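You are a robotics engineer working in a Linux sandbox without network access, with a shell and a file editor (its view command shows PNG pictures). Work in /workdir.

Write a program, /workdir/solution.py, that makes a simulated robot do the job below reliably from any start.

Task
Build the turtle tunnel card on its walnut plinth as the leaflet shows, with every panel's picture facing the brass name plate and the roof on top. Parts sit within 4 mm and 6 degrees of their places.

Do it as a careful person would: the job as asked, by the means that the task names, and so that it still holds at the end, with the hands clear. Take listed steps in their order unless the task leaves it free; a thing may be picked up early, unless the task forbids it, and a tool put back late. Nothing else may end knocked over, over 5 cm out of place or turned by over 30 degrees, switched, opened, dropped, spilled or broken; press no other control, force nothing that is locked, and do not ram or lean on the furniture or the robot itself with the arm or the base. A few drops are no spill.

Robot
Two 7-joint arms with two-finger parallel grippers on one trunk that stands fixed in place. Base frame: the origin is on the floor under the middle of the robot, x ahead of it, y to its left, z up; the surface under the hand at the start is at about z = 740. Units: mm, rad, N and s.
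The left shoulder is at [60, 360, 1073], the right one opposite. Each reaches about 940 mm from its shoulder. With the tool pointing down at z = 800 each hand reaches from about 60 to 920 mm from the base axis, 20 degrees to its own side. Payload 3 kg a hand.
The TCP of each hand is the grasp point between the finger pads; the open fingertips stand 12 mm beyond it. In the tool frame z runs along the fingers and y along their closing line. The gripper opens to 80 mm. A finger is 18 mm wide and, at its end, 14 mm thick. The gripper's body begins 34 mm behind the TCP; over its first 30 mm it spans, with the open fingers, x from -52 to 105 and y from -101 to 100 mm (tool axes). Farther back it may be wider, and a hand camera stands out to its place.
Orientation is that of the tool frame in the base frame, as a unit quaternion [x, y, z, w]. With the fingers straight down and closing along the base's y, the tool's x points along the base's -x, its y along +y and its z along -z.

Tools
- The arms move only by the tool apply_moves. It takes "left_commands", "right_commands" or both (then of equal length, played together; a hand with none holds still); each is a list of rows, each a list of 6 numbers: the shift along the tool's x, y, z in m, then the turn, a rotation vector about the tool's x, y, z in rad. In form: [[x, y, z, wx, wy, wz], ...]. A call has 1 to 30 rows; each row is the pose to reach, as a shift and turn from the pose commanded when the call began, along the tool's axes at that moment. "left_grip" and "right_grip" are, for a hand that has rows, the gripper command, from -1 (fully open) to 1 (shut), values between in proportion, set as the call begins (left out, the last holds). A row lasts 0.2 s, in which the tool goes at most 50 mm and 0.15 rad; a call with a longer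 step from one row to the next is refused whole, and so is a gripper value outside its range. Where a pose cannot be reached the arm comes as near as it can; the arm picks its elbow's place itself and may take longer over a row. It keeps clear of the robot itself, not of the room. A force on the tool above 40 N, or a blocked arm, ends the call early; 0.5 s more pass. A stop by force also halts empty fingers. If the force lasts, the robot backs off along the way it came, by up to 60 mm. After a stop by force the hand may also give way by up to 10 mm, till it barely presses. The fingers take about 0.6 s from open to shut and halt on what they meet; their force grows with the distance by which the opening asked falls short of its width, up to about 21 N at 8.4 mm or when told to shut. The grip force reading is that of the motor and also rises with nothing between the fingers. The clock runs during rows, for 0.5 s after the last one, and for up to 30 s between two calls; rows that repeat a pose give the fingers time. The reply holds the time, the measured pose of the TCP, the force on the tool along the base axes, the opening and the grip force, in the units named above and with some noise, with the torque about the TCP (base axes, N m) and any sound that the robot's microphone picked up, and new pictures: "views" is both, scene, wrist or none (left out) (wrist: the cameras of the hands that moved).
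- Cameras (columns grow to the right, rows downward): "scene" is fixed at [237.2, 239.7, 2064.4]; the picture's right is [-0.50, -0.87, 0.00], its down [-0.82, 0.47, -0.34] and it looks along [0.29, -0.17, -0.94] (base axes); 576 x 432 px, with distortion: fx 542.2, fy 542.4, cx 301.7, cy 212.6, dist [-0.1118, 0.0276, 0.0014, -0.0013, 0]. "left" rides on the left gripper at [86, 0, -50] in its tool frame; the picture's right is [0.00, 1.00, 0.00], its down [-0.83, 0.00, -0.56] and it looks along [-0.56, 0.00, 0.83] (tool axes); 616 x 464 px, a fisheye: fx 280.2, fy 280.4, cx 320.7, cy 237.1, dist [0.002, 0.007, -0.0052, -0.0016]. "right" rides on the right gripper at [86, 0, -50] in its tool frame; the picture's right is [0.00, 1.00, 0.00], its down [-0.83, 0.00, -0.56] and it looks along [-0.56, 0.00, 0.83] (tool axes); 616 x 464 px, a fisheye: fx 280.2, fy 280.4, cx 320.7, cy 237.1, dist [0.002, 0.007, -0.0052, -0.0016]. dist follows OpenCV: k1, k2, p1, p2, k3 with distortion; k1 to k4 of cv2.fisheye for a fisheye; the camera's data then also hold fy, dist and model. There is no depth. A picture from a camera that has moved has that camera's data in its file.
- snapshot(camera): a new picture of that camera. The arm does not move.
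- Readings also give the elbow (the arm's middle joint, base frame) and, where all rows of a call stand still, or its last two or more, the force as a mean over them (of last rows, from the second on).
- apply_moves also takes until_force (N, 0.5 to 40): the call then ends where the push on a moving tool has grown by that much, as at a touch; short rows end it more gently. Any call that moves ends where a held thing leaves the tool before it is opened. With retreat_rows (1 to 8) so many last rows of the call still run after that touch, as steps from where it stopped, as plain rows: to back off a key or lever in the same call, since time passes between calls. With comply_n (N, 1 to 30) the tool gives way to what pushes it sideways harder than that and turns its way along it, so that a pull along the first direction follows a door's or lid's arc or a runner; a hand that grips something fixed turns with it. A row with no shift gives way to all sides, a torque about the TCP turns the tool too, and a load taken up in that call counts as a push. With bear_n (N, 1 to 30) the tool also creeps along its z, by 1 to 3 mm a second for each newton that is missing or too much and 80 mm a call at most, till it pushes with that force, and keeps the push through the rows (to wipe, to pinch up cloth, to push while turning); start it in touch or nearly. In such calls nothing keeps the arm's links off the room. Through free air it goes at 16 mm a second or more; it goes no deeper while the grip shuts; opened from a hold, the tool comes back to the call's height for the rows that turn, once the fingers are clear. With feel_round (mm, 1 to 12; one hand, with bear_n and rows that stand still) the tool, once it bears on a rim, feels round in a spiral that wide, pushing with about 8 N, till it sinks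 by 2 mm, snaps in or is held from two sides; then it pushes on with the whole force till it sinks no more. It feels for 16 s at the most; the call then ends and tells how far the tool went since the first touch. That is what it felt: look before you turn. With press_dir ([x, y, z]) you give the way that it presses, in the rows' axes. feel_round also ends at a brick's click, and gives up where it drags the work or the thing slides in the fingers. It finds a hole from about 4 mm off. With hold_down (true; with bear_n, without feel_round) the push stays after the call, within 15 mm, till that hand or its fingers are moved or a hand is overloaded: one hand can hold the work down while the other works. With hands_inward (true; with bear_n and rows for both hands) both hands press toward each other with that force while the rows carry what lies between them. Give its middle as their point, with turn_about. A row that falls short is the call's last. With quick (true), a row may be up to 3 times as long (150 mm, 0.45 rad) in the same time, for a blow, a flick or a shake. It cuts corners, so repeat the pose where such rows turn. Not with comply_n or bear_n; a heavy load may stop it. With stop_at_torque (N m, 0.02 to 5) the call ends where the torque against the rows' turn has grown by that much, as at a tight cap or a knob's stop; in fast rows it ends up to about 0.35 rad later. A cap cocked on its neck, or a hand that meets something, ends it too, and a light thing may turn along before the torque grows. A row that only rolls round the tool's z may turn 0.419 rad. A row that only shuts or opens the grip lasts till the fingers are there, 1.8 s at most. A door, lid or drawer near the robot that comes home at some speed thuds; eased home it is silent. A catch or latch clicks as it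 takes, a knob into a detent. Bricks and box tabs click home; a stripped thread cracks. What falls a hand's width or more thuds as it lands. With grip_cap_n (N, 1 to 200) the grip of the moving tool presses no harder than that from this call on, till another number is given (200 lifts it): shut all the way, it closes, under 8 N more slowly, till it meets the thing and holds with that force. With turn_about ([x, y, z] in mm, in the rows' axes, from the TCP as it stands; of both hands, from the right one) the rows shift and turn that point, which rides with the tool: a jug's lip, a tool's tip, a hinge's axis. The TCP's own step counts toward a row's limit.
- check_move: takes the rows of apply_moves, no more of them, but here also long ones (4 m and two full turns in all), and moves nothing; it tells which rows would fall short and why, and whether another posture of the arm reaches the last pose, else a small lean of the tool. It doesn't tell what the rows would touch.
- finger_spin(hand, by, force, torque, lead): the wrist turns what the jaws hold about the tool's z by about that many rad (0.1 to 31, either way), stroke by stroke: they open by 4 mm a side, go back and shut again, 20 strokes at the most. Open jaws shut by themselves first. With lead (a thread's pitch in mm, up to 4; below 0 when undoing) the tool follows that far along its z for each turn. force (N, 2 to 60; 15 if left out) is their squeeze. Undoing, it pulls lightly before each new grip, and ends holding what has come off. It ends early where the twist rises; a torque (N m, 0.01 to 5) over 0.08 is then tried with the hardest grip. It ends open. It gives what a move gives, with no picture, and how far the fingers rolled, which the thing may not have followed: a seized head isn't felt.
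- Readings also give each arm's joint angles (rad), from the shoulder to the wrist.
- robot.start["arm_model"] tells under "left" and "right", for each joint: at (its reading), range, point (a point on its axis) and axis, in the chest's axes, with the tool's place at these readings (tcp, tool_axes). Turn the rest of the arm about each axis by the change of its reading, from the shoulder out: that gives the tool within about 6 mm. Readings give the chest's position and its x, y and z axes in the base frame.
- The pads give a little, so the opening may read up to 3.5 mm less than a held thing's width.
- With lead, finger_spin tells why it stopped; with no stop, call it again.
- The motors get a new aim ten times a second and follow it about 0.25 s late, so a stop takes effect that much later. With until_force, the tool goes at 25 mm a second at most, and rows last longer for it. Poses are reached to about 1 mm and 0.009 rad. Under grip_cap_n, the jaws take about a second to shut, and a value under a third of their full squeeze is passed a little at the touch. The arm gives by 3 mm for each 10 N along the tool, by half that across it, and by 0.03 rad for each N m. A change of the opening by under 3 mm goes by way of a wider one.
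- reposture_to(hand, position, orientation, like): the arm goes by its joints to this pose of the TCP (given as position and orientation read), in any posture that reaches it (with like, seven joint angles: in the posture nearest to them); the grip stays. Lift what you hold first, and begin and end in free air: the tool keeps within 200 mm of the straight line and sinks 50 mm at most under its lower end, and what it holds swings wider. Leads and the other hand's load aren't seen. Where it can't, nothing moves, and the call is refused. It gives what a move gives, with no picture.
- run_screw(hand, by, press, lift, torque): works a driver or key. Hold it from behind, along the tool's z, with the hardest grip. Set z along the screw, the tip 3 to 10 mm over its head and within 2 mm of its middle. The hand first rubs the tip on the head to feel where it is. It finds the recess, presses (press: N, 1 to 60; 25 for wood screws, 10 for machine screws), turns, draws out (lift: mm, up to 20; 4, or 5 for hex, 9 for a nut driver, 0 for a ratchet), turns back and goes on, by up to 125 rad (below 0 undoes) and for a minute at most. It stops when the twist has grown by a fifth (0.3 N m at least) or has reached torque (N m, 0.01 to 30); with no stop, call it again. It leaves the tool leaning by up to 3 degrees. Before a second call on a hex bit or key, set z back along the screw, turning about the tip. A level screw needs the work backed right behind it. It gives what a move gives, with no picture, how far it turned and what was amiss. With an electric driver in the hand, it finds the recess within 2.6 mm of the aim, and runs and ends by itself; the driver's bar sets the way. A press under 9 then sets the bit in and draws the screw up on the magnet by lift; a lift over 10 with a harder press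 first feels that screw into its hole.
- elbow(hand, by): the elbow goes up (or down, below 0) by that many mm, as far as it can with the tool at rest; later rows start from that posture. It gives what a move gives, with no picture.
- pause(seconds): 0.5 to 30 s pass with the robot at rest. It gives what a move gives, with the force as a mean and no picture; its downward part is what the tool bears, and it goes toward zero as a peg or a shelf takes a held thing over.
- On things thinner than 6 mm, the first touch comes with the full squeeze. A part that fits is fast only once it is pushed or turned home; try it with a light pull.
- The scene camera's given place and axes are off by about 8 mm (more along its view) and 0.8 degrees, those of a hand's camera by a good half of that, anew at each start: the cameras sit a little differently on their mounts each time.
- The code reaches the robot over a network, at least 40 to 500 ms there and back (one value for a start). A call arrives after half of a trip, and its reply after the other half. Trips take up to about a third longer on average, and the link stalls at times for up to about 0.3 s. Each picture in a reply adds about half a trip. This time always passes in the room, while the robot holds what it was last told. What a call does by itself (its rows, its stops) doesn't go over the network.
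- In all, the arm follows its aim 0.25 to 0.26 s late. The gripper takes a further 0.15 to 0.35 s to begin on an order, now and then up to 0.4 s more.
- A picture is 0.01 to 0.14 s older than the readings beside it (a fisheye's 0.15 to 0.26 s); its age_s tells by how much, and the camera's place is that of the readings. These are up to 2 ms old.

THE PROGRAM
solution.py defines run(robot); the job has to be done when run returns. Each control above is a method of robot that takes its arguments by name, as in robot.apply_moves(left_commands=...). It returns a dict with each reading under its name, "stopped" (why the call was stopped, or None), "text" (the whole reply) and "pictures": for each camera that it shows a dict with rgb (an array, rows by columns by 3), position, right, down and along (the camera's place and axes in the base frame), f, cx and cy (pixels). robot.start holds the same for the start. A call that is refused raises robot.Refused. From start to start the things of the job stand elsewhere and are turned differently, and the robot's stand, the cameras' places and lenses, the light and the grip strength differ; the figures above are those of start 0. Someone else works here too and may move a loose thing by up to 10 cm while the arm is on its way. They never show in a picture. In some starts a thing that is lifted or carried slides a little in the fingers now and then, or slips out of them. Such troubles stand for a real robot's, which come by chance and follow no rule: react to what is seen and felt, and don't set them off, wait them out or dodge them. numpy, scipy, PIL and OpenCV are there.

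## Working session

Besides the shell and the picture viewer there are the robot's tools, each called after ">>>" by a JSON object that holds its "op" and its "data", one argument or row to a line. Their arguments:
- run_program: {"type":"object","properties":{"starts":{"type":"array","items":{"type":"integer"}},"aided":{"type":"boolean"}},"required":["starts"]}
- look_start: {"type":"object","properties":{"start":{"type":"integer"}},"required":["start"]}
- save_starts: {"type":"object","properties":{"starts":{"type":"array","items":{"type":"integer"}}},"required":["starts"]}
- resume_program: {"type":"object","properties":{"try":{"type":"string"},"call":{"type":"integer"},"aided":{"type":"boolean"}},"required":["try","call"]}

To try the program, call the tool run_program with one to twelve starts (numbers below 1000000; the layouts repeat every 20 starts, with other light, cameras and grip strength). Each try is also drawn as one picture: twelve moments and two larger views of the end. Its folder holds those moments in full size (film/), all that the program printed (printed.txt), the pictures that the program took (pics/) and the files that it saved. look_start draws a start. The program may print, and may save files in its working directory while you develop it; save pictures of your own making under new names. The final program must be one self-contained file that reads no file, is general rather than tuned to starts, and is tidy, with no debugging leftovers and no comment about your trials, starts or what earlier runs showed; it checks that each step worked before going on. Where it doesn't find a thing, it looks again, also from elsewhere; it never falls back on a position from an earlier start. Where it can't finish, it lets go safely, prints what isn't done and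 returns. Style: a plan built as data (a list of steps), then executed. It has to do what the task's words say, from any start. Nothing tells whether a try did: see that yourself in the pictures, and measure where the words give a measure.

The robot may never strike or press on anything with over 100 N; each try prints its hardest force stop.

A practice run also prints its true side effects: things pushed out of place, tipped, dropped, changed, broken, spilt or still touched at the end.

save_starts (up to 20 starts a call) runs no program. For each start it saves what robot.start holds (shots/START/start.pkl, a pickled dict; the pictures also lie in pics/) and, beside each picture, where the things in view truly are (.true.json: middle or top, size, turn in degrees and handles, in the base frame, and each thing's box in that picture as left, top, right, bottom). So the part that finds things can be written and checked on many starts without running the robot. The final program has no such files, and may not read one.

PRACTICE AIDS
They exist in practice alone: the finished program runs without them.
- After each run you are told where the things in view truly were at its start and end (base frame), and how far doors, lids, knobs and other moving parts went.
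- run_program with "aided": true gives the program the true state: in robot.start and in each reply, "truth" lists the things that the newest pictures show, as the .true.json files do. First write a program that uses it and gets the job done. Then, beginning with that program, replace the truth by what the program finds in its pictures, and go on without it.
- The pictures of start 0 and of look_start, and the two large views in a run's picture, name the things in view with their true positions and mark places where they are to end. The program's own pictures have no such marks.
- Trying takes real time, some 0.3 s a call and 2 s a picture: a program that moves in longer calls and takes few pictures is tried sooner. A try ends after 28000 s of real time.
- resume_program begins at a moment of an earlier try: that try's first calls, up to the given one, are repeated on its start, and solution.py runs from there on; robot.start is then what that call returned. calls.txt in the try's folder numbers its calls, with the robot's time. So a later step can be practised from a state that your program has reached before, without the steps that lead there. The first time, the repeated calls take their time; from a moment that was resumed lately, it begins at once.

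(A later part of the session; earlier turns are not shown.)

```bash
cd /workdir; cat src/d_search.py src/e_motion.py src/f_plan.py
```

```text
def likeness(tones, colour):
    """How like the colour the tones (logarithms of red, green and blue) are, from 0 to 1."""
    difference = tones - np.log(np.array(colour, np.float32))
    brightness = difference.mean(axis=-1)
    tint = ((difference - brightness[..., None]) ** 2).sum(axis=-1)
    return np.exp(-0.5 * (tint / 0.2 ** 2 + (brightness / 0.5) ** 2))


def resemblance(thing, views, poses, pairs):
    """For each pose, how well the thing's colour ends in the pictures where the pairs say that it does."""
    points = pairs.reshape(-1, 3).astype(np.float32)
    total = np.zeros(len(poses))
    for view in views:
        tones = np.log(cv2.GaussianBlur(view.image, (0, 0), 0.7) + 4)
        alike = np.array([likeness(tones, colour).ravel() for colour in thing.colours])
        tones = tones.reshape(-1, 3)
        for first in range(0, len(poses), 20000):
            relative = (inverse(view.camera) @ poses[first:first + 20000]).astype(np.float32)
            pixels = view.pixels(points @ relative[:, :3, :3].transpose(0, 2, 1) + relative[:, None, :3, 3])
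            inside = view.within(pixels)
            index = np.where(inside, np.rint(pixels) @ np.float32([1, view.image.shape[1]]), 0).astype(int)
            on, off = index[:, 0::2], index[:, 1::2]
            contrast = np.minimum(np.abs(tones[on] - tones[off]) @ np.float32([1.2, 1.2, 1.2]), 1)
            from_behind = ((relative[:, :3, 0] * relative[:, :3, 3]).sum(axis=1, keepdims=True) < 0).astype(int)
            merit = alike[from_behind, on] * contrast * (inside[:, 0::2] & inside[:, 1::2])
            total[first:first + 20000] += merit.mean(axis=1)
    return total / len(views)


def spread_poses(centre, reach_x, reach_y, step, orientations):
    """Every orientation at every point of a level grid about the centre."""
    x, y = np.meshgrid(span(reach_x, step), span(reach_y, step))
    poses = np.repeat((centre @ np.array(orientations))[:, None], x.size, axis=1)
    poses[:, :, :3, 3] += np.outer(x, centre[:3, 0]) + np.outer(y, centre[:3, 1])
    return poses.reshape(-1, 4, 4)


def likeliest(thing, views, poses, count):
    """The few distinct poses that resemble the pictures most."""
    pairs = thing.shape.pairs
    for stride, keep in ((7, 30000), (3, 3000)):
        if len(poses) > keep:
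            poses = poses[np.argsort(-resemblance(thing, views, poses, pairs[::stride]))[:keep]]
    merits = resemblance(thing, views, poses, pairs)
    chosen = []
    for index in np.argsort(-merits)[:500]:
        if all(np.any(np.greater(gap(poses[index], pose), (8, 12))) for pose in chosen):
            chosen.append(poses[index])
            if len(chosen) == count:
                break
    return chosen


def colour_match(thing, views, things):
    """The resemblance of the thing as it stands, counting only what the cameras can see of it."""
    total = count = 0
    for view in views:
        pairs = thing.shape.pairs
        pairs = pairs[view.sees(transform(thing.pose, pairs[:, 0]), [each for each in things if each is not thing])]
        if len(pairs):
            total += len(pairs) * resemblance(thing, [view], thing.pose[None], pairs)[0]
            count += len(pairs)
    return total / max(count, 6)


def settle(thing, guesses, loose, views, things, radii=WIDE):
    """Fits the thing from the best of the guesses. Returns how well the pictures bear that out."""
    def fit_from(guess):
        thing.pose = guess
        fit({thing: loose}, views, things, radii)
        return support(thing, views, things)

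    def merit(guess):
        return fit_from(guess) * np.sqrt(resemblance(thing, views, thing.pose[None], thing.shape.pairs)[0] + 0.01)

    return fit_from(max(guesses, key=merit) if len(guesses) > 1 else guesses[0])

# ------------------------------------------------------------------ moving

DOWN = turn("y", 180)
CAMERA_PLACE = np.array([86.0, 0.0, -50.0])
CAMERA_AXIS = np.array([-0.562, 0.0, 0.827])
MOST_ROWS = 30
PLAIN_POSTURE = np.array([0.0, 0.4, 0.0, 1.9, 0.0, 0.85, 0.0])
POSTURE_PULL = 1e-5 * np.array([0.01, 0.01, 6.0, 0.01, 1.0, 0.01, 0.01])
LEAST_ELBOW_BEND, EASY_ELBOW_BEND = 0.55, 0.85


class Trouble(Exception):
    """Something did not go as it should."""


class Hand:
    """One arm: its readings, its kinematics, the pose that it was told last and its camera's calibration."""

    def __init__(self, side, start):
        self.side = side
        self.sign = 1 if side == "left" else -1
        model = {name: np.array(value) for name, value in start["arm_model"][side].items()}
        chest = pose_from(start["chest position"], start["chest axes"])
        self.pivots, self.axes = transform(chest, model["point"]), model["axis"] @ chest[:3, :3].T
        self.first_joints, self.limits = model["at"], model["range"]
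        self.mount_error = np.eye(4)
        self.camera_offset = np.zeros(3)
        self.read(start)
        self.first_tool = self.aim = self.tool
        self.aim_doubt = 1.0

    def read(self, reply):
        self.tool = shift(*reply[f"{self.side}_position"])
        self.tool[:3, :3] = Rotation.from_quat(reply[f"{self.side}_orientation"]).as_matrix()
        self.opening = reply[f"{self.side}_gripper_width"]
        self.force = np.array(reply.get(f"{self.side}_mean force", reply[f"{self.side}_contact_force"]))
        self.torque = np.array(reply[f"{self.side}_wrist_torque"])
        self.joints = np.array(reply[f"{self.side}_joint angles"])

    def chain(self, joints):
        """The tool's pose at these joint angles, and how it moves (m, rad) with each of them."""
        motion, pivots, axes = np.eye(4), [], []
        turns = Rotation.from_rotvec(self.axes * (joints - self.first_joints)[:, None]).as_matrix()
        for pivot, axis, rotation in zip(self.pivots, self.axes, turns):
            pivots.append(transform(motion, pivot))
            axes.append(motion[:3, :3] @ axis)
            step = shift(*pivot - rotation @ pivot)
            step[:3, :3] = rotation
            motion = motion @ step
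        tool = motion @ self.first_tool
        return tool, np.c_[np.cross(axes, tool[:3, 3] - pivots) / 1000, axes].T

    def posture(self, pose):
        """Joint angles for this pose with little twist in the arm, or None if it is out of reach."""
        plain = PLAIN_POSTURE.copy()
        plain[0] = np.radians(self.bearing(pose[:3, 3]))
        plain[6] = plain[0] - np.radians(self.swing(pose))
        joints, low, high = plain, self.limits[:, 0] + 0.1, self.limits[:, 1] - 0.1
        low[3] = LEAST_ELBOW_BEND
        for _ in range(25):
            tool, slopes = self.chain(joints)
            error = np.r_[(pose - tool)[:3, 3] / 1000, Rotation.from_matrix(pose[:3, :3] @ tool[:3, :3].T).as_rotvec()]
            free = (low < joints) & (joints < high)
            slopes = slopes * free
            step = np.linalg.solve(slopes.T @ slopes + np.diag(POSTURE_PULL),
                                   slopes.T @ error + POSTURE_PULL * (plain - joints) * free)
            joints = np.clip(joints + step / max(1, np.abs(step).max() / 0.3), low, high)
            if np.abs(step).max() < 1e-3:
                break
        return joints if np.linalg.norm(error) < 2e-3 else None

    def swing(self, pose):
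        """Turn of the hand in degrees: 0 with its camera looking ahead, 90 looking inward."""
        return (-self.sign * (heading(pose @ turn("z", 90)) - 90) + 90) % 360 - 90

    def can_reach(self, pose):
        joints = self.posture(pose)
        return joints is not None and joints[3] > EASY_ELBOW_BEND

    def bearing(self, point):
        """Degrees by which the arm turns inward to point at this place."""
        x, y, _ = point - self.pivots[0]
        return -self.sign * np.degrees(np.arctan2(y, x))

    def viewpoint(self, target, swing, tilt, distance, floor):
        """A pose within reach, no lower than floor, from which the camera sees the target.

        The fingers tilt away from the shoulder, so that the forearm need not roll.
        """
        pose = shift(*target)
        for _ in range(4):
            bearing = self.bearing(pose[:3, 3])
            pointing = turn("z", -self.sign * bearing) @ turn("y", -tilt) @ turn("z", self.sign * (bearing - swing)) @ DOWN
            pose = shift(*target) @ pointing @ shift(*(-CAMERA_PLACE - distance * CAMERA_AXIS))
        pose = at_height(pose, max(pose[2, 3], floor))
        inward = shift(*0.02 * (self.pivots[0] - pose[:3, 3]) * (1, 1, 0))
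        for _ in range(25):
            if self.can_reach(pose):
                return pose
            pose = inward @ pose
        raise Trouble(f"the {self.side} hand cannot get to where it would look from")


def trace(start, waypoints, pace):
    """Poses through the waypoints, at most pace mm apart, that start and end each leg gently."""
    poses = []
    for end in waypoints:
        distance, angle = gap(start, end)
        if max(distance, angle) < 0.01 and poses:
            continue
        count = max(1, int(np.ceil(max(distance / pace, angle / 7.0))))
        steps = np.array([0.5] + [1.0] * (count - 1) + [0.5]) if count > 1 else np.ones(1)
        poses += [between(start, end, share) for share in np.cumsum(steps) / steps.sum()]
        start = end
    return poses


class Arms:
    """Moves the hands and takes pictures."""

    def __init__(self, robot):
        self.robot = robot
        self.hands = [Hand(side, robot.start) for side in ("left", "right")]

    def other(self, hand):
        return self.hands[1 - self.hands.index(hand)]

    def take_reply(self, hand, end, reply):
        """Reads the reply to a move to end. Returns why that was stopped, or None."""
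        for each in self.hands:
            each.read(reply)
        hand.aim = end
        if reply["stopped"]:
            hand.aim, hand.aim_doubt = hand.tool, 4.0
        return reply["stopped"]

    def play(self, hand, poses, opening=None, **options):
        """One call along these poses. Returns why it was stopped, or None."""
        back = inverse(hand.aim)
        options[f"{hand.side}_commands"] = [(to_vector(back @ pose) * (1e-3, 1e-3, 1e-3, 1, 1, 1)).tolist() for pose in poses]
        if opening is not None:
            options[f"{hand.side}_grip"] = 1 - min(opening, 80) / 40
        hand.aim_doubt += gap(hand.aim, poses[-1])[0] / 300
        stopped = self.take_reply(hand, poses[-1], self.robot.apply_moves(**options))
        if "bear_n" in options:
            hand.aim, hand.aim_doubt = hand.tool, 4.0
        return stopped

    def move(self, hand, waypoints, pace=30.0, opening=None):
        """Moves the hand through free air in straight lines."""
        poses = trace(hand.aim, waypoints, pace) + [waypoints[-1]]
        for first in range(0, len(poses), MOST_ROWS):
            stopped = self.play(hand, poses[first:first + MOST_ROWS], opening)
            if stopped:
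                raise Trouble(f"a move was stopped: {stopped}")
        distance, angle = gap(hand.aim, hand.tool)
        # The tool lands scattered about its aim, so each landing tells a little about where that is.
        hand.aim_doubt += 10 * (distance > 2.5)
        gain = hand.aim_doubt / (hand.aim_doubt + 1)
        hand.aim, hand.aim_doubt = between(hand.aim, hand.tool, gain), gain
        if distance > 6 or angle > 2.5:
            raise Trouble(f"the {hand.side} hand fell short of its aim")

    def travel(self, hand, end):
        """Moves the hand through free air by its joints, which keeps the arm untwisted, near a straight line."""
        joints = hand.posture(end)
        if joints is None:
            raise Trouble(f"the {hand.side} hand cannot reach far enough")
        middle = hand.chain((hand.joints + joints) / 2)[0]
        stray = middle[:3, 3] - (hand.aim + end)[:3, 3] / 2
        if gap(hand.aim, end)[0] > 80 and (stray[2] < -8 or np.linalg.norm(stray) > 40):
            self.travel(hand, shift(*-stray) @ middle)
            return self.travel(hand, end)
        try:
            reply = self.robot.reposture_to(hand=hand.side, position=end[:3, 3].tolist(), like=joints.tolist(),
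                                            orientation=Rotation.from_matrix(end[:3, :3]).as_quat().tolist())
        except self.robot.Refused:
            return self.move(hand, [end])
        hand.aim_doubt = 0.3
        stopped = self.take_reply(hand, end, reply)
        if stopped:
            raise Trouble(f"a move was stopped: {stopped}")

    def feel(self, hand, end, force, pace):
        """Moves straight to end, or till the push has grown by force. Tells whether something is in the way."""
        start, before = hand.aim, hand.force
        poses = trace(start, [end], max(pace, gap(start, end)[0] / (MOST_ROWS - 5)))
        stopped = self.play(hand, poses + [end] * 2, until_force=force)
        way = end[:3, 3] - start[:3, 3]
        if stopped:
            hand.aim = between(start, end, (hand.tool[:3, 3] - start[:3, 3]) @ way / (way @ way))
        return bool(stopped) or (before - hand.force) @ way / np.linalg.norm(way) > 0.7 * force

    def grip(self, hand, opening):
        self.play(hand, [hand.aim] * 3, opening)

    def look(self, hand):
        picture = self.robot.snapshot(camera=hand.side)["pictures"][hand.side]
        return View(picture, hand, [(each.tool, [HAND_OUTLINE, *finger_boxes(each.opening)]) for each in self.hands])

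    def look_both(self):
        return [self.look(hand) for hand in self.hands]


# ------------------------------------------------------------------ the plan

BAR_LEANS = sorted(product((0, 10, -10, 20, -20, 30, -30), (0, 8, -8, 16, -16), (0, 180)),
                   key=lambda leans: np.hypot(leans[0], 2 * leans[1]))


@dataclass(frozen=True, eq=False)
class Grip:
    """One way to hold a part, in that part's frame."""
    pose: np.ndarray            # of the tool
    width: float
    play: float                 # how much wider than that the fingers come
    way: tuple = (0, 0, 1)      # the side that they come from
    spare: float = 0.0          # by how much the ground may stop them short
    slant: float = 0.0          # degrees by which the pads turn the part as they shut

    def tool(self, part_pose, distance=0.0):
        return part_pose @ shift(*np.multiply(distance, self.way)) @ self.pose @ turn("x", self.slant)


@dataclass(frozen=True, eq=False)
class Bar:
    """Where the fingers can straddle a part that lies flat. The frame has y across it and z out of the face."""
    frame: np.ndarray
    width: float

    def grips(self, part_pose, ground):
        """The grips on it that get the fingertips past the part's face, the most upright first."""
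        up = (part_pose @ self.frame)[2]
        upright = np.degrees(np.arctan2(up[0], up[2]))
        for lean, side_lean, half in BAR_LEANS:
            pointing = turn("y", upright + lean) @ turn("x", side_lean) @ turn("z", half) @ DOWN
            tool = self.frame @ pointing @ shift(z=-4)
            if abs(pointing[2, 2]) > 0.8 and lowest(part_pose @ tool, finger_boxes(self.width + 8)) > ground - 9:
                yield Grip(tool, self.width, 8, tuple(-tool[:3, 2]), spare=11)


@dataclass(frozen=True, eq=False)
class Kind:
    """How one kind of part stands before use, how it may lie after a fall, and how it is gripped and joined."""
    shape: Shape
    rest_height: float          # of its origin over the board
    stances: list               # the orientations that it may have there
    search_area: tuple          # how far about the plinth it is looked for
    search_step: float
    slack: np.ndarray           # how far a fit may move it from a guess
    holder: Shape = None        # in which it stands there
    falls: list = ()            # the orientations that it may have after a fall
    grips: list = ()            # with which it can be put in its place, the best first
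    entry: float = 0.0          # height over its place at which it starts to engage
    hover: float = 0.0          # height over its place at which it clears the card
    symmetries: tuple = (np.eye(4),)


@dataclass(frozen=True, eq=False)
class Step:
    """Puts one part in its place, which is given in the plinth's frame."""
    name: str
    kind: Kind
    colours: tuple              # of the part's front and back
    place: np.ndarray
    bars: list = ()
    marks: np.ndarray = None    # pairs that tell its top from its foot


def top_grips(poses, width, plays, slants=(0,)):
    return [Grip(pose @ turn("z", half), width, play, slant=slant)
            for play in plays for slant in slants for pose in poses for half in (0, 180)]


def upright_bars(width, *spots):
    """Bars beside a panel's window, at these spots (y, z)."""
    return [Bar(shift(0, *spot) @ turn("y", 90), width) for spot in spots]


def level_bars(width, *spots):
    """Bars over or under a panel's window, at these spots (y, z)."""
    return [Bar(bar.frame @ turn("z", 90), width) for bar in upright_bars(width, *spots)]


def edge_grip(side, height, half):
    """A grip on a panel's side edge, with the camera toward its foot unless that is turned by a half turn."""
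    place = (0, side * (PANEL_WIDTH / 2 + 4), height)
    pose = pose_from(place, [-AXES[2], side * AXES[0], -side * AXES[1]]) @ turn("z", half)
    return Grip(pose, 2, 12, way=(0, side, 0))


def toppled(axis, normal):
    """Orientations of a flat part that has tipped about this axis, standing on its foot or on its side."""
    tipped = [turn(axis, side * pitch) for pitch in (4, 15, 30, 50, 68, 80, 90, 100, 112) for side in (1, -1)]
    sideways = [stance @ turn(normal, 90) for stance in tipped[:8]]
    return [turn("z", yaw) @ stance for yaw in span(90, 7.5) for stance in tipped + sideways]


ACROSS = turn("z", 90) @ DOWN
PLINTH = Kind(
    plinth_shape(), rest_height=PLINTH_HEIGHT, stances=[turn("z", yaw) for yaw in span(45, 5)],
    search_area=(240, 400), search_step=5.0, slack=freedom(10, 10, 10, 0.01, 0.01, 5))
WALL = Kind(
    wall_shape(), rest_height=TENON_DEPTH, stances=[turn("z", 0), turn("z", 180)],
    search_area=(130, 130), search_step=2.5, slack=freedom(4, 4, 1, 1, 1, 4), falls=toppled("x", "y"),
    holder=Shape().box((-36, -12, -TENON_DEPTH), (36, 12, 0)),
    grips=top_grips([shift(z=WALL_HEIGHT - 12) @ turn("y", -lean) @ DOWN for lean in (0, 10)], 12, [24]),
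    entry=TENON_DEPTH, hover=40)
PANEL = Kind(
    panel_shape(), rest_height=0, stances=[turn("y", lean) for lean in (-4, 0, 4)],
    search_area=(150, 330), search_step=3.0, slack=freedom(4, 4, 0.2, 0.1, 3, 3), falls=toppled("y", "x"),
    holder=Shape().box((-7.5, -44, 0), (7.5, 44, HOLDER_HEIGHT)),
    grips=top_grips([shift(0, side * offset, PANEL_HEIGHT - 4.5) @ turn("x", -side * lean) @ ACROSS
                     for offset, lean in ((0, 0), (0, 8), (12, 14), (25, 20), (30, 25)) for side in (1, -1)],
                    2, [22, 4])
    + top_grips([shift(z=PANEL_HEIGHT - 3) @ ACROSS], 2, [32], slants=(15, -15, 28, -28, 40, -40)),
    entry=WALL_HEIGHT - 1, hover=108)
ROOF = Kind(
    roof_shape(), rest_height=-4, stances=[turn("z", yaw) for yaw in range(0, 180, 6)],
    search_area=(300, 450), search_step=6.0, slack=freedom(6, 6, 5, 6, 6, 5),
    falls=[turn("z", yaw) @ turn(axis, pitch) for yaw in range(0, 180, 10) for axis in "xy" for pitch in span(45, 15)],
    grips=top_grips([shift(z=20.5) @ turn("x", lean) @ ACROSS for lean in (0, 8, -8, 14, -14)], 13, [26])
    + top_grips([shift(z=20.5) @ DOWN], 48, [26]),
    entry=TAB_HEIGHT, hover=35, symmetries=(turn("z", 0), turn("z", 180)))
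WALNUT, IVORY, WHITE = (118, 84, 66), (175, 163, 140), (200, 195, 178)
TENON = Bar(shift(z=-11) @ turn("x", 90) @ turn("z", 90), TENON_WIDTH)

PLAN = [
    Step("left wall", WALL, (IVORY, IVORY), shift(y=SLOT_Y), [TENON]),
    Step("right wall", WALL, (IVORY, IVORY), shift(y=-SLOT_Y) @ turn("z", 180), [TENON]),
    Step("blue bubble panel", PANEL, ((46, 61, 99), WHITE), shift(2 * GROOVE_PITCH, 0, 1),
         [], marks_at((29, 52), (-22, 53.5), (-4, 67), (0, 20.5))),
    Step("teal wave panel", PANEL, ((54, 112, 105), WHITE), shift(GROOVE_PITCH, 0, 1),
         upright_bars(18, (46, 46), (-46, 46))
         + level_bars(22, (25, 69), (-25, 69)) + level_bars(34, (25, 17), (-25, 17)),
         marks_at((18.5, 56), (-6.5, 56), (-31, 56))),
    Step("green turtle panel", PANEL, ((83, 117, 54), WHITE), shift(0, 0, 1),
         upright_bars(13, (48.5, 41)) + level_bars(19, (31.5, 70.5)),
         marks_at((33, 55), (29, 32), (-12, 60), (0, 67.5))),
    Step("pink coral panel", PANEL, ((159, 92, 94), WHITE), shift(-GROOVE_PITCH, 0, 1),
         upright_bars(11, (-49.5, 47)) + level_bars(19, (-28, 70.5)) + level_bars(21, (8, 10.5), (-10, 10.5)),
         marks_at((20, 66), (-20, 66), (-27, 47), (35, 55))),
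    Step("cream window panel", PANEL, ((154, 142, 110), WHITE), shift(-2 * GROOVE_PITCH, 0, 1),
         upright_bars(20, (45, 40.5), (-45, 40.5))
         + level_bars(19, (23, 70.5), (-23, 70.5)) + level_bars(20, (23, 10), (-23, 10)),
         marks_at((0, 71.3), (10.5, 70.5), (-10.5, 70.5), (21, 67.5), (-21, 67.5))),
    Step("roof", ROOF, (WALNUT, WALNUT), shift(z=WALL_HEIGHT)),
]
```

```bash
cd /workdir; cat src/g_bench.py
```

```text
# ------------------------------------------------------------------ the workbench as the robot knows it

SURE, LIKELY, CERTAIN = 0.6, 0.72, 0.8
SAME_COLOUR, CLEAR_COLOUR = 0.28, 0.45
LOOK_HEIGHT = 135.0
# The gripper's housing, its camera with the block across from that, and the wrist.
GRIPPER_BODY = np.array([[(-25, -101, -145), (25, 101, -34)], [(-53, -17, -145), (108, 17, -44)],
                         [(-46, -46, -145), (46, 46, -105)], [(-80, -101, -260), (80, 101, -145)]], float)
RIGHT_LIMIT = 470.0     # the room ends on the right, so a wrist stays this near to the card there
ON_BOARD = freedom(1.5, 1.5, 0.01, 0.01, 0.01, 1)
IN_SLOT = freedom(0.7, 0.4, 0.1, 0.2, 0.1, 0.4)
IN_PLACE = freedom(1, 1, 1, 1, 1, 1)
ANYHOW = freedom(5, 5, 5, 5, 5, 5)
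LOOKS = ((-20, 0), (40, -18), (90, 0), (150, 0))
# Heights over the plinth on which a fallen part may rest: board, holder, table, plinth, walls, tabs.
FLOORS = (-PLINTH_HEIGHT, HOLDER_HEIGHT - PLINTH_HEIGHT, -PLINTH_HEIGHT - BOARD_THICKNESS, 0,
          WALL_HEIGHT, WALL_HEIGHT + TAB_HEIGHT)


@dataclass(eq=False)
class Thing:
    shape: Shape
    colours: tuple
    pose: np.ndarray = None
    slack: np.ndarray = None    # how far a closer look may move it
    views: list = ()            # that showed it since it was last lost
    home: np.ndarray = None     # where it last stood fit to be taken by its top

    @property
    def centre(self):
        return transform(self.pose, self.shape.centre)


def level(height):
    """The z of this height over the plinth."""
    return TABLE_Z + BOARD_THICKNESS + PLINTH_HEIGHT + height


class Bench:
    """Knows where the things are, looks for them, and gets the hands about among them."""

    def __init__(self, arms):
        self.arms, self.hands = arms, arms.hands
        self.plinth = Thing(PLINTH.shape, (WALNUT, WALNUT))
        self.parts = {step: Thing(step.kind.shape, step.colours) for step in PLAN}
        self.things = [self.plinth, *self.parts.values()]
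        self.holders = []
        self.built = []

    # ---- getting about

    def go(self, hand, end):
        """Takes the hand to end, passing over all things."""
        first, last = (at_height(pose, max(level(LOOK_HEIGHT), pose[2, 3])) for pose in (hand.aim, end))
        if first[2, 3] > hand.aim[2, 3] + 2:
            self.arms.move(hand, [first])
        if max(gap(hand.aim, last)) > 2:
            self.arms.travel(hand, last)
        if last[2, 3] > end[2, 3] + 2:
            self.arms.move(hand, [end])

    def park(self, hand):
        self.go(hand, shift(480, self.plinth.pose[1, 3] + hand.sign * 370, level(245)) @ DOWN)

    def park_both(self):
        for hand in sorted(self.hands, key=lambda hand: hand.tool[2, 3]):
            self.park(hand)

    def look_from(self, hand, target, swing, tilt, distance):
        self.go(hand, hand.viewpoint(target, swing, tilt, distance, level(LOOK_HEIGHT)))
        return self.arms.look(hand)

    def watch_pose(self, hand):
        """From here the hand's camera sees the other hand work on the card."""
        return hand.viewpoint(transform(self.plinth.pose, (0, 0, 85)), 65, 40, 255, level(LOOK_HEIGHT))

    def is_watching(self, hand):
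        return gap(hand.aim, self.watch_pose(hand))[0] < 20

    def watch(self, hand):
        if not self.is_watching(hand):
            self.arms.grip(hand, 80)
            self.go(hand, self.watch_pose(hand))

    def sideways(self, hand, point):
        """How far this point lies from the card toward the hand's own side."""
        return hand.sign * (point[1] - self.plinth.pose[1, 3])

    def nearest_hands(self, point):
        return sorted(self.hands, key=lambda hand: -self.sideways(hand, point))

    def is_clear(self, pose, boxes, part, margin=3):
        """Tells whether boxes at this pose keep off all things but the part."""
        return not any(encloses(boxes, transform(inverse(pose) @ thing.pose, thing.shape.samples[:, :3]), margin)
                       for thing in self.things + self.holders if thing is not part and thing.pose is not None)

    # ---- the card

    def set_plinth(self, pose):
        self.plinth.pose = pose
        for step in self.built:
            self.parts[step].pose = pose @ step.place

    def card(self):
        """The plinth and the walls in it, as one thing, and all things that may hide it."""
        shape, walls = plinth_shape(), [step for step in self.built if step.kind is WALL]
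        for step in walls:
            shape.add(step.kind.shape, step.place)
        for step in self.built:
            if step.kind is PANEL:      # a groove that is filled no longer shows
                shape.samples = shape.samples[np.abs(shape.samples[:, 0] - step.place[0, 3]) > 3]
        card = Thing(shape, self.plinth.colours, self.plinth.pose)
        return card, [card] + [part for step, part in self.parts.items() if step not in walls]

    def place_of(self, step):
        """Where the step's part belongs, going by the walls as they stand once they are in."""
        if step.kind is WALL:
            return self.plinth.pose @ step.place
        x = step.place[0, 3]
        left, right = (transform(inverse(self.plinth.pose) @ self.parts[wall].pose, (side * x, 0, WALL_HEIGHT))
                       for wall, side in zip(PLAN, (1, -1)))
        middle, across = (left + right) / 2, left - right
        yaw = np.degrees(np.arctan2(-across[0], across[1]))
        return self.plinth.pose @ shift(middle[0], middle[1], step.place[2, 3]) @ turn("z", yaw)

    def measure(self, part, guesses, loose, views):
        """Fits the part and the card together to the pictures. Tells whether these bear that out."""
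        walls = [self.parts[step] for step in self.built if step.kind is WALL]
        unknown = {self.plinth: ON_BOARD, part: loose, **dict.fromkeys(walls, IN_SLOT)}
        plinth, results = self.plinth.pose, []
        for guess in guesses:
            self.set_plinth(plinth)
            part.pose = guess
            fit(unknown, views, self.things, NARROW)
            card, things = self.card()
            backing = support(part, views, things), support(card, views, things)
            results.append((backing, [thing.pose for thing in unknown]))
            if backing[0] > CERTAIN:
                break
        backing, poses = max(results, key=lambda result: result[0])
        for thing, pose in zip(unknown, poses):
            thing.pose = pose
        if min(backing) < SURE:
            self.set_plinth(plinth)
        return min(backing) >= SURE

    def is_in_place(self, step):
        place = self.plinth.pose @ step.place
        gaps = [gap(self.parts[step].pose, place @ symmetry) for symmetry in step.kind.symmetries]
        return any(distance < 3 and angle < 4 for distance, angle in gaps)

    def shows_in_place(self, step, views):
        """Tells whether the pictures show the step's part in its place."""
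        part = self.parts[step]
        return (self.measure(part, [self.place_of(step)], IN_PLACE, views) and self.is_in_place(step)
                and colour_match(part, views, self.things) > SAME_COLOUR)

    # ---- finding things

    def find_plinth(self):
        """Looks from ever new places till the plinth is found. Returns the last pictures."""
        card, _ = self.card()
        poses = spread_poses(shift(660, 0, level(0)), *PLINTH.search_area, PLINTH.search_step, PLINTH.stances)
        for x, y in ((540, 230), (620, 150), (460, 150)):
            for hand in sorted(self.hands, key=lambda hand: hand.sign * hand.tool[1, 3]):
                self.go(hand, shift(x, hand.sign * y, level(275)) @ DOWN)
            views, results = self.arms.look_both(), []
            for view in views:
                results.append((settle(card, likeliest(card, [view], poses, 3), PLINTH.slack, [view], [card]), card.pose))
            backing, pose = max(results, key=lambda result: result[0])
            if backing > SURE:
                self.set_plinth(pose)
                return views
        raise Trouble("the plinth is not to be seen")

    def check_card(self):
        """Looks whether the card has moved, and finds it again if it has. Returns the pictures."""
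        height = self.plinth.pose[2, 3]
        for attempt in range(2):
            views = []
            for hand in self.hands:
                self.park(self.arms.other(hand))
                views.append(self.look_from(hand, self.plinth.pose[:3, 3], 40, 15, 230))
            card, things = self.card()
            poses = spread_poses(card.pose, 120, 120, 3, [turn("z", yaw) for yaw in span(30, 3)])
            guesses = [card.pose] + likeliest(card, views, poses, 4)
            if settle(card, guesses, freedom(6, 6, 0.01, 0.01, 0.01, 4), views, things) > SURE:
                self.set_plinth(at_height(card.pose, height))
                return views
            if not attempt:
                self.find_plinth()
                self.set_plinth(at_height(self.plinth.pose, height))
        raise Trouble("the card is not to be seen")

    def survey(self):
        """Finds the plinth, calibrates the hands' cameras on it, and finds the parts."""
        overview = self.find_plinth()
        close, wide, centre = [], list(overview), self.plinth.pose[:3, 3]
        for hand in self.hands:
            self.park(self.arms.other(hand))
            offsets = []
            for swing, tilt in ((-35, 0), (30, 28), (60, -15), (125, 0)):
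                close.append(self.look_from(hand, centre, swing, tilt, 200))
                offsets.append(close[-1].given[:3, 3] - transform(hand.tool, CAMERA_PLACE))
            hand.camera_offset = np.mean(offsets, axis=0)
            for swing, tilt, distance in ((40, 0, 300), (0, 15, 260)):
                wide.append(self.look_from(hand, centre + (0, hand.sign * 230, 0), swing, tilt, distance))
        fit({self.plinth: PLINTH.slack}, close, self.things, (24, 20, 16, 14) + WIDE, self.hands)
        fit({self.plinth: PLINTH.slack}, close + wide, self.things, NARROW, self.hands)
        if support(self.plinth, close, self.things) < SURE:
            raise Trouble("the pictures of the plinth do not agree")
        for step in PLAN:
            views = overview + close[0:2] + close[4:6] if step.kind is WALL else wide
            part, kind = self.parts[step], step.kind
            if self.recognise(part, self.standing_guesses(step, views), kind.slack, views, SURE) and kind.holder:
                part.home = part.pose
                self.holders.append(Thing(kind.holder, (), part.pose))

    def recognise(self, part, guesses, slack, views, least_support, least_colour=SAME_COLOUR):
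        """Fits the part from these guesses. Tells whether it is there; if not, its pose is None."""
        part.slack = slack
        if (settle(part, guesses, slack, views, self.things) < least_support
                or not len(self.vacant(part.pose[None], part))
                or colour_match(part, views, self.things) < least_colour):
            part.pose = None
        return part.pose is not None

    def vacant(self, poses, part):
        """Those of the poses at which no other thing takes up the part's middle."""
        for thing in self.things:
            if thing is not part and thing.pose is not None:
                low, high = thing.shape.boxes[0]
                local = transform(inverse(thing.pose), poses[:, :3, :3] @ part.shape.centre + poses[:, :3, 3])
                poses = poses[np.any((local < low - 12) | (local > high + (12, 12, 0)), axis=1)]
        return poses

    def standing_guesses(self, step, views):
        """Where the pictures may show the part as it stands before use."""
        part, kind = self.parts[step], step.kind
        centre = shift(0, 200 * np.sign(step.place[1, 3]), kind.rest_height - PLINTH_HEIGHT)
        poses = spread_poses(self.plinth.pose @ centre, *kind.search_area, kind.search_step, kind.stances)
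        return likeliest(part, views, self.vacant(poses, part), 3)

    def fallen_guesses(self, step, views, spot, floor):
        """Where the pictures may show the part as it lies on this floor near this spot."""
        part = self.parts[step]
        falls = [fall @ shift(*-part.shape.centre) for fall in step.kind.falls]
        stances = [shift(z=-lowest(fall, part.shape.boxes)) @ fall for fall in falls]
        centre = shift(*spot[:2], level(floor)) @ turn("z", heading(self.plinth.pose @ step.place))
        return likeliest(part, views, self.vacant(spread_poses(centre, 110, 110, 5, stances), part), 3)

    def find_part(self, step, views, spot):
        """Tells whether the pictures show the step's part, standing or lying."""
        part, guesses = self.parts[step], self.standing_guesses(step, views)
        if self.recognise(part, guesses, step.kind.slack, views, CERTAIN):
            return True
        for floor in FLOORS:
            guesses = guesses + self.fallen_guesses(step, views, spot, floor)
            if self.recognise(part, guesses, ANYHOW, views, LIKELY, CLEAR_COLOUR):
                self.find_top(step, views)
                return True
            guesses = []
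        return False

    def find_top(self, step, views):
        """Turns a panel's pose half round if its marks show that top and foot have changed places."""
        if step.marks is not None:
            part = self.parts[step]
            poses = np.array([part.pose, part.pose @ shift(z=PANEL_HEIGHT) @ turn("x", 180)])
            part.pose = poses[np.argmax(resemblance(part, views, poses, step.marks) + (0.06, 0))]

    def look_around(self, step):
        """Looks again for the card, and from ever more places for the step's part."""
        part = self.parts[step]
        spots = [] if part.pose is None else [np.r_[part.centre[:2], level(0)]]
        part.pose = None
        if self.shows_in_place(step, self.check_card()):
            return
        part.pose = None
        for spot in spots + list(transform(self.plinth.pose, [(-20, 220, 0), (-20, -220, 0), (0, 0, 0)])):
            hand, other = self.nearest_hands(spot)
            self.park(other)
            views = [self.look_from(hand, spot, swing, tilt, 240) for swing, tilt in LOOKS]
            if self.find_part(step, views, spot):
                part.views = views
                return
        raise Trouble("the part is not to be seen")
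```

```bash
cd /workdir; cat src/h_builder.py
```

```text
# ------------------------------------------------------------------ building

TRIES = 6
OFFER_HEIGHT = 235.0
IN_FINGERS = freedom(4, 0.05, 4, 0.05, 4, 0.05)
SLIDES = [shift(z=depth) @ turn("y", angle) for angle in (0, -7, 7, -14, 14) for depth in (0, 4, 8, 12)]
WIDE_SLIDES = np.array([shift(x, 0, z) @ turn("y", angle) @ turn("x", tip)
                        for x in span(24, 4) for z in span(12, 3) for angle in span(40, 4) for tip in span(18, 9)])
NUDGES = [(0, 0), (0, 0), (0, 0.9), (0, -0.9), (0.9, 0), (-0.9, 0), (0, 1.8), (0, -1.8)]
SCOOP_HEIGHTS, SCOOP_LEAN, OVERHANG = (25, 55, 17, 63, 10, 70, 4, 76, 40), 40.0, 19.0
FACE_SPOTS = [(0, y, z) for y in (0, 15, -15, 30, -30) for z in (40, 30, 50, 20, 60)]


@cache
def hand_shape(opening):
    shape = Shape()
    for low, high in [*GRIPPER_BODY, *finger_boxes(opening)]:
        shape.box(low, high)
    return shape


def hands_clash(giver_tool, taker_tool, opening, margin):
    """Tells whether a hand that holds a part and one with this opening come within margin of each other."""
    giver, taker, relative = hand_shape(30), hand_shape(opening), inverse(giver_tool) @ taker_tool
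    return (encloses(giver.boxes, transform(relative, taker.samples[:, :3]), margin)
            or encloses(taker.boxes, transform(inverse(relative), giver.samples[:, :3]), margin))


def lies_flat(panel):
    return abs(panel.pose[2, 0]) > 0.8


def edge_frame(panel, side, height):
    """A level frame on a side edge of a panel that lies flat, with y pointing away from the panel."""
    away = side * panel.pose[:3, 1] * (1, 1, 0)
    away /= np.linalg.norm(away)
    return pose_from(transform(panel.pose, (0, side * PANEL_WIDTH / 2, height)), [np.cross(away, AXES[2]), away, AXES[2]])


@dataclass
class Load:
    """A part in a hand."""
    hand: Hand
    part: Thing
    grip: Grip
    origin: np.ndarray          # where the part can be set down again
    hold: np.ndarray = None     # the part's pose in the tool frame

    def is_held(self):
        return self.hand.opening > 0.6

    def tool_for(self, pose):
        return pose @ inverse(self.hold)

    def note_hold(self):
        """Takes the hold from the part's pose, as the pads make it: they centre it and turn it flat against them."""
        hold = inverse(self.hand.tool) @ self.part.pose
        twist = np.arcsin(np.cross((hold @ self.grip.pose)[:3, 1], AXES[1]))
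        hold = from_vector(np.r_[0, 0, 0, twist]) @ hold
        self.hold = shift(y=-(hold @ self.grip.pose)[1, 3]) @ hold


class Builder:
    """Carries out the plan, step by step."""

    def __init__(self, robot):
        self.arms = Arms(robot)
        self.bench = Bench(self.arms)
        self.load = None
        self.uses = Counter()       # of each bar

    # ---- choosing grips

    def has_room(self, hand, part, tool, opening):
        bench = self.bench
        return (transform(tool, (0, 0, -260))[1] > bench.plinth.pose[1, 3] - RIGHT_LIMIT
                and lowest(tool, GRIPPER_BODY) > level(-PLINTH_HEIGHT)
                and bench.is_clear(tool, GRIPPER_BODY, part) and bench.is_clear(tool, finger_boxes(opening), part, -1)
                and hand.can_reach(tool) and hand.can_reach(at_height(tool, level(LOOK_HEIGHT + 30))))

    def can_take(self, hand, part, grip, pose):
        """Fingers that straddle a bar need room only down to its far face: what lies under it may stop them."""
        tool = grip.tool(pose)
        return (tool[2, 2] < -0.6
                and all(self.bench.is_clear(grip.tool(pose, back), GRIPPER_BODY, part, 0) for back in (0, 35))
                and self.has_room(hand, part, grip.tool(pose, 0.8 * grip.spare), grip.width + grip.play))

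    def can_place(self, hand, step, grip, symmetry):
        tool = self.bench.place_of(step) @ symmetry @ grip.pose
        return (-50 < hand.swing(tool) < 135 and self.bench.is_clear(tool, GRIPPER_BODY, self.bench.parts[step])
                and hand.can_reach(tool) and hand.can_reach(shift(z=step.kind.hover) @ tool))

    def top_grip(self, step, pose, hands, giver_tool=None, margin=3):
        """(hand, grip, symmetry) that serves both for the part at this pose and at its place, or None."""
        part = self.bench.parts[step]
        for leeway, hand, grip, symmetry in product((118, 158), hands, step.kind.grips, step.kind.symmetries):
            tool = grip.tool(pose)
            if giver_tool is not None and (grip.slant or hands_clash(giver_tool, tool, grip.width + grip.play, margin)):
                continue
            if (abs(hand.swing(tool) - 68) < leeway and self.can_take(hand, part, grip, pose)
                    and self.can_place(hand, step, grip, symmetry)):
                return hand, grip, symmetry
        return None

    def offer(self, step, giver, hold, bearing, margin):
        """A pose of the giver's tool, pointing inward, at which the other hand can take the part, or None."""
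        inward, options = (turn("z", -giver.sign * bearing) @ turn("y", 5))[:3, 0], []
        for yaw, pitch, roll in product(range(0, 360, 20), span(18, 18), span(18, 18)):
            tool = turn("z", yaw) @ turn("y", pitch) @ turn("x", roll) @ inverse(hold)
            tool[:3, 3] = 560, self.bench.plinth.pose[1, 3] + giver.sign * 20, level(OFFER_HEIGHT)
            astray = np.degrees(np.arccos(np.clip(tool[:3, 2] @ inward, -1, 1)))
            if astray < 40 and tool[2, 2] < 0.1:
                options.append((astray + np.hypot(pitch, roll), tool))
        for _, tool in sorted(options, key=lambda option: option[0]):
            if giver.can_reach(tool) and self.top_grip(step, tool @ hold, [self.arms.other(giver)], tool, margin):
                return tool
        return None

    def bar_grip(self, step, hands):
        """(hand, grip) that picks up a part that lies flat so that it can be handed over, or None."""
        part = self.bench.parts[step]
        ground = min(level(-PLINTH_HEIGHT), lowest(part.pose, part.shape.boxes))
        for hand, bar in product(hands, sorted(step.bars, key=lambda bar: self.uses[bar])):
            for grip in bar.grips(part.pose, ground):
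                if (self.can_take(hand, part, grip, part.pose)
                        and self.offer(step, hand, inverse(grip.pose), 100, 9) is not None):
                    self.uses[bar] += 1
                    return hand, grip
        return None

    # ---- picking up

    def grasp(self, hand, part, grip, origin):
        """Brings the open fingers from 35 mm off to the part and shuts them on it. Tells whether they hold it."""
        arms, start, goal = self.arms, hand.aim, grip.tool(part.pose)
        if not arms.feel(hand, goal, 6, 4) or gap(hand.tool, goal)[0] < grip.spare:
            arms.grip(hand, 0)
            if max(0.5, grip.width - 3.5) < hand.opening < grip.width + 0.6 * grip.play:
                self.load = Load(hand, part, grip, origin)
                self.load.note_hold()
                return True
            arms.grip(hand, max(hand.opening + 3.6, grip.width + grip.play))
        arms.move(hand, [start], pace=8)
        return False

    def take(self, hand, part, grip):
        """Looks closely at the part and picks it up."""
        arms, bench, other = self.arms, self.bench, self.arms.other(hand)
        is_aside = bench.sideways(hand, part.centre) > 100
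        if not (is_aside and bench.is_watching(other)):
            bench.park(other)
        views = [*part.views, bench.look_from(hand, part.centre, 35, 10, 200)]
        if is_aside:
            bench.watch(other)
        high = max(grip.tool(part.pose, 35)[2, 3], level(LOOK_HEIGHT))
        bench.go(hand, shift(-45, hand.sign * 25) @ at_height(grip.tool(part.pose, 35), high))
        arms.grip(hand, grip.width + grip.play)
        views.append(arms.look(hand))
        if settle(part, [part.pose], part.slack * (0.5, 0.5, 1, 1, 0.5, 0.5), views, bench.things, NARROW) < SURE:
            raise Trouble("the part is not where it was")
        over = grip.tool(part.pose, 35)
        arms.move(hand, [at_height(over, high), over])
        if not self.grasp(hand, part, grip, part.pose):
            raise Trouble("the fingers did not get hold of the part")
        arms.move(hand, [grip.tool(part.pose, 25)], pace=8)

    def drag_out(self, step, hand):
        """Draws a panel away from the card with the shut fingers bearing on it. One that leans is tipped over."""
        arms, bench, panel = self.arms, self.bench, self.bench.parts[step]
        distance = (BOARD_LENGTH - PANEL_WIDTH) / 2 + OVERHANG - bench.sideways(hand, panel.centre)
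        away = shift(*hand.sign * np.clip(distance, 10, 60 if step.bars else 130) * bench.plinth.pose[:3, 1])
        spots = transform(panel.pose, [bar.frame[:3, 3] for bar in step.bars] or FACE_SPOTS)
        if not lies_flat(panel):
            spots = sorted(transform(panel.pose, panel.shape.samples[::6, :3]), key=lambda spot: -spot[2])[:12]
        for lean, spot, swing in product((0, 10, -10), spots, range(0, 360, 15)):
            tool = shift(*spot) @ turn("z", swing) @ turn("y", lean) @ DOWN @ shift(z=-14)
            if all(self.has_room(hand, panel, between(tool, away @ tool, share), 0) for share in (0, 0.3, 0.6, 1)):
                break
        else:
            raise Trouble("no finger gets at the part")
        bench.go(hand, at_height(tool, level(LOOK_HEIGHT)))
        arms.move(hand, [shift(z=15) @ tool], opening=0)
        arms.feel(hand, shift(z=-14 if lies_flat(panel) else -5) @ tool, 3, 2)
        if lies_flat(panel):
            arms.play(hand, [hand.aim] * 2 + trace(hand.aim, [away @ hand.aim], 5), bear_n=5)
        else:
            arms.feel(hand, shift(z=-1) @ away @ hand.aim, 8, 5)
        arms.move(hand, [at_height(hand.aim, level(LOOK_HEIGHT))], pace=15)
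        arms.grip(hand, 80)

    def scoop(self, hand, panel, side, height, half):
        """Gets a pad under a side edge, swings the panel up on it, and pinches it. Tells whether there was room."""
        def tool(away, up, opening=80):
            """The tool with the lower pad's tip at this place."""
            return frame @ shift(0, away, up) @ turn("x", -SCOOP_LEAN) @ shift(0, -opening / 2, 12) @ pointing

        arms, frame, grip = self.arms, edge_frame(panel, side, height), edge_grip(side, height, half)
        frame = frame @ turn("y", np.degrees(np.arctan(-panel.pose[2, 2] / (frame[:3, 0] @ panel.pose[:3, 2]))))
        pointing = DOWN @ turn("z", 180 * (frame[:3, 0] @ grip.tool(panel.pose)[:3, 0] > 0))
        angles = np.radians([0, 3, 9, 17, 26, 35, 42, 46, 46])
        ups = PANEL_WIDTH * np.sin(angles)
        # Running ahead of the arc keeps the pad pressed against the edge.
        aways = -8 - PANEL_WIDTH * (1 - np.cos(angles)) - np.minimum(0.4 * ups, 4 + 0.1 * ups)
        if not all(self.has_room(hand, panel, tool(away, up - 4), 80) for away, up in [(6, 0), *zip(aways, ups)]):
            return False
        arms.grip(hand, 80)
        self.bench.go(hand, tool(6, 15))
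        arms.feel(hand, tool(6, -12), 3, 2)
        frame = shift(*(hand.aim - tool(6, -0.3))[:3, 3]) @ frame
        arms.play(hand, [tool(0, 0)] + [tool(away, up) for away, up in zip(aways, ups)])
        for opening in (80, 60, 40, 20, 8, 0, 0):
            arms.play(hand, [tool(aways[-1] - 4, ups[-1] - 4.5, opening)] * 3, opening)
        if not 0.6 < hand.opening < 4:
            raise Trouble("the fingers did not get hold of the part")
        self.load = Load(hand, panel, grip, hand.tool @ inverse(grip.pose), inverse(grip.pose))
        return True

    def take_by_edge(self, step, hand):
        """Picks up a panel that lies flat, if its outer edge overhangs the board. Tells whether it did."""
        bench, panel = self.bench, self.bench.parts[step]
        outward = hand.sign * bench.plinth.pose[:3, 1] @ panel.pose[:3, 1]
        if abs(outward) < 0.6 or not lies_flat(panel):
            return False
        for half, height in product((0, 180), SCOOP_HEIGHTS):
            overhang = bench.sideways(hand, edge_frame(panel, np.sign(outward), height)[:3, 3]) - BOARD_LENGTH / 2
            if overhang > OVERHANG - 6 and self.scoop(hand, panel, np.sign(outward), height, half):
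                return True
        return False

    def present(self, step, bearing):
        """Holds the load up and sees how it sits. Returns a grip for the other hand, or None."""
        arms, bench, load = self.arms, self.bench, self.load
        giver, taker, part = load.hand, arms.other(load.hand), load.part
        pose = self.offer(step, giver, load.hold, bearing, 5)
        if pose is None:
            return None
        bench.park(taker)
        arms.move(giver, [at_height(giver.aim, pose[2, 3])], pace=12)
        arms.travel(giver, pose)
        part.pose = giver.tool @ load.hold
        views = [bench.look_from(taker, part.centre, swing, 25, 260) for swing in (10, 45)]
        if not load.is_held():
            raise Trouble("the part has left the fingers")
        guesses = likeliest(part, views, giver.tool @ WIDE_SLIDES @ load.hold, 3)
        if settle(part, guesses, ANYHOW, views + [arms.look(giver)], bench.things) < LIKELY:
            return None
        bench.find_top(step, views)
        load.hold = inverse(giver.tool) @ part.pose
        return self.top_grip(step, part.pose, [taker], giver.tool)

    def hand_over(self, step):
        """Passes the load to the other hand, which takes it by the top. Returns the symmetry to place it with."""
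        arms, bench, given = self.arms, self.bench, self.load
        giver, part = given.hand, given.part
        for bearing in (100, 75, 125, 100):
            choice = self.present(step, bearing)
            if choice is None:
                continue
            taker, grip, symmetry = choice
            bench.go(taker, grip.tool(part.pose, 90))
            arms.move(taker, [grip.tool(part.pose, 35)], opening=grip.width + grip.play)
            if self.grasp(taker, part, grip, part.home):
                arms.grip(giver, given.grip.width + given.grip.play)
                arms.move(giver, [giver.aim @ shift(z=-60)], pace=10)
                bench.park(giver)
                bench.go(taker, self.load.tool_for(bench.place_of(step) @ shift(z=130) @ symmetry))
                return symmetry
            arms.move(taker, [grip.tool(part.pose, 90)])
        raise Trouble("the other hand cannot take the part over")

    def pick_up(self, step):
        """Gets the part into a hand that holds it by the top. Returns the symmetry to place it with."""
        bench, part = self.bench, self.bench.parts[step]
        for _ in range(TRIES):
            hands = bench.nearest_hands(part.centre)
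            choice = self.top_grip(step, part.pose, hands)
            if choice is not None:
                hand, grip, symmetry = choice
                self.take(hand, part, grip)
                part.home = part.pose
                return symmetry
            choice = self.bar_grip(step, hands)
            if choice is not None:
                self.take(choice[0], part, choice[1])
                return self.hand_over(step)
            if step.kind is not PANEL:
                break
            bench.park(hands[1])
            if self.take_by_edge(step, hands[0]):
                return self.hand_over(step)
            self.drag_out(step, hands[0])
            bench.look_around(step)
        raise Trouble("no grip gets at the part")

    # ---- putting down

    def carry(self, pose):
        """Lifts the load clear of all things and brings it to this pose."""
        hand, end = self.load.hand, self.load.tool_for(pose)
        high = max(end[2, 3], hand.aim[2, 3], level(LOOK_HEIGHT))
        self.arms.move(hand, [at_height(hand.aim, high), at_height(end, high), end])

    def measure_load(self):
        """Sees how the part sits in the fingers, in which it may have slid, and where the card is."""
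        load = self.load
        if not load.is_held():
            raise Trouble("the part has left the fingers")
        axes = np.abs(load.hold[:3, :3].T)
        loose = np.r_[axes @ IN_FINGERS[:3], axes @ IN_FINGERS[3:]]
        guesses = [load.hand.tool @ slide @ load.hold for slide in SLIDES]
        if not self.bench.measure(load.part, guesses, loose, self.arms.look_both()):
            raise Trouble("the part or the card is not as it should be")
        load.note_hold()

    def insert(self, step, symmetry):
        """Lowers the load into its place, lifting it and aiming anew whenever it catches."""
        def tool_over(height, nudge=(0, 0)):
            return self.load.tool_for(self.bench.place_of(step) @ shift(*nudge, height) @ symmetry)

        arms, hand, entry = self.arms, self.load.hand, step.kind.entry
        self.carry(self.bench.place_of(step) @ shift(z=step.kind.hover) @ symmetry)
        self.bench.watch(arms.other(hand))
        self.measure_load()
        for nudge in NUDGES:
            arms.move(hand, [tool_over(entry + 6)], pace=10)
            self.measure_load()
            arms.move(hand, [tool_over(entry + 2.5, nudge)])
            stages = ((entry - 5, nudge), 5, 1), ((min(entry - 6, 6),), 6, 4), ((-2,), 4, 1.5)
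            for goal, force, pace in stages:
                if arms.feel(hand, tool_over(*goal), force, pace):
                    break
            if not self.load.is_held():
                raise Trouble("the part has left the fingers")
            if hand.tool[2, 3] - tool_over(0)[2, 3] < 2.5:
                return
        raise Trouble("the part does not go in")

    def release(self):
        """Opens the fingers just enough, draws them straight up, and steps back to see the part."""
        hand, width = self.load.hand, self.load.hand.opening
        self.load = None
        self.arms.grip(hand, width + 3.6)
        self.arms.move(hand, [shift(z=30) @ hand.aim], pace=8)
        above = at_height(hand.aim, max(hand.aim[2, 3], level(LOOK_HEIGHT + 20)))
        self.arms.move(hand, [above, shift(x=-40) @ above], opening=max(40, width + 10))

    def put_back(self):
        """Sets the load down where it came from."""
        load, arms = self.load, self.arms
        self.bench.park(arms.other(load.hand))
        over, high = shift(z=50) @ load.tool_for(load.origin), level(LOOK_HEIGHT + 70)
        arms.move(load.hand, [at_height(load.hand.aim, high)], pace=8)
        arms.travel(load.hand, at_height(over, high))
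        arms.move(load.hand, [over, load.tool_for(load.origin @ shift(*np.multiply(20, load.grip.way)))])
        arms.feel(load.hand, shift(z=-1) @ load.tool_for(load.origin), 4, 2)

    def free_hands(self):
        """Leaves both hands empty, open and away from the work."""
        load = self.load
        if load is not None:
            try:
                if load.is_held():
                    self.put_back()
            except Trouble as trouble:
                print(f"While putting a part back: {trouble}.")
            load.part.pose = load.hand.tool @ load.hold
            self.release()
        self.bench.park_both()
        for hand in self.arms.hands:
            self.arms.grip(hand, 80)

    # ---- the plan

    def join(self, step):
        self.insert(step, self.pick_up(step))
        self.release()
        if not self.bench.shows_in_place(step, self.arms.look_both()):
            raise Trouble("the part does not show in its place")

    def carry_out(self, step):
        bench = self.bench
        for attempt in range(TRIES):
            try:
                if attempt or bench.parts[step].pose is None:
                    bench.look_around(step)
                if not bench.is_in_place(step):
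                    self.join(step)
                bench.built.append(step)
                return
            except Trouble as trouble:
                print(f"{step.name}: {trouble}.")
                self.free_hands()
        raise Trouble(f"the {step.name} could not be placed")

    def build(self, plan):
        self.bench.survey()
        for step in plan:
            self.carry_out(step)
        self.bench.park_both()


def run(robot):
    builder = Builder(robot)
    try:
        builder.build(PLAN)
    except Trouble as trouble:
        missing = [step.name for step in PLAN if step not in builder.bench.built]
        print(f"Stopped, as {trouble}. Not in place: {', '.join(missing) or 'nothing'}.")
```

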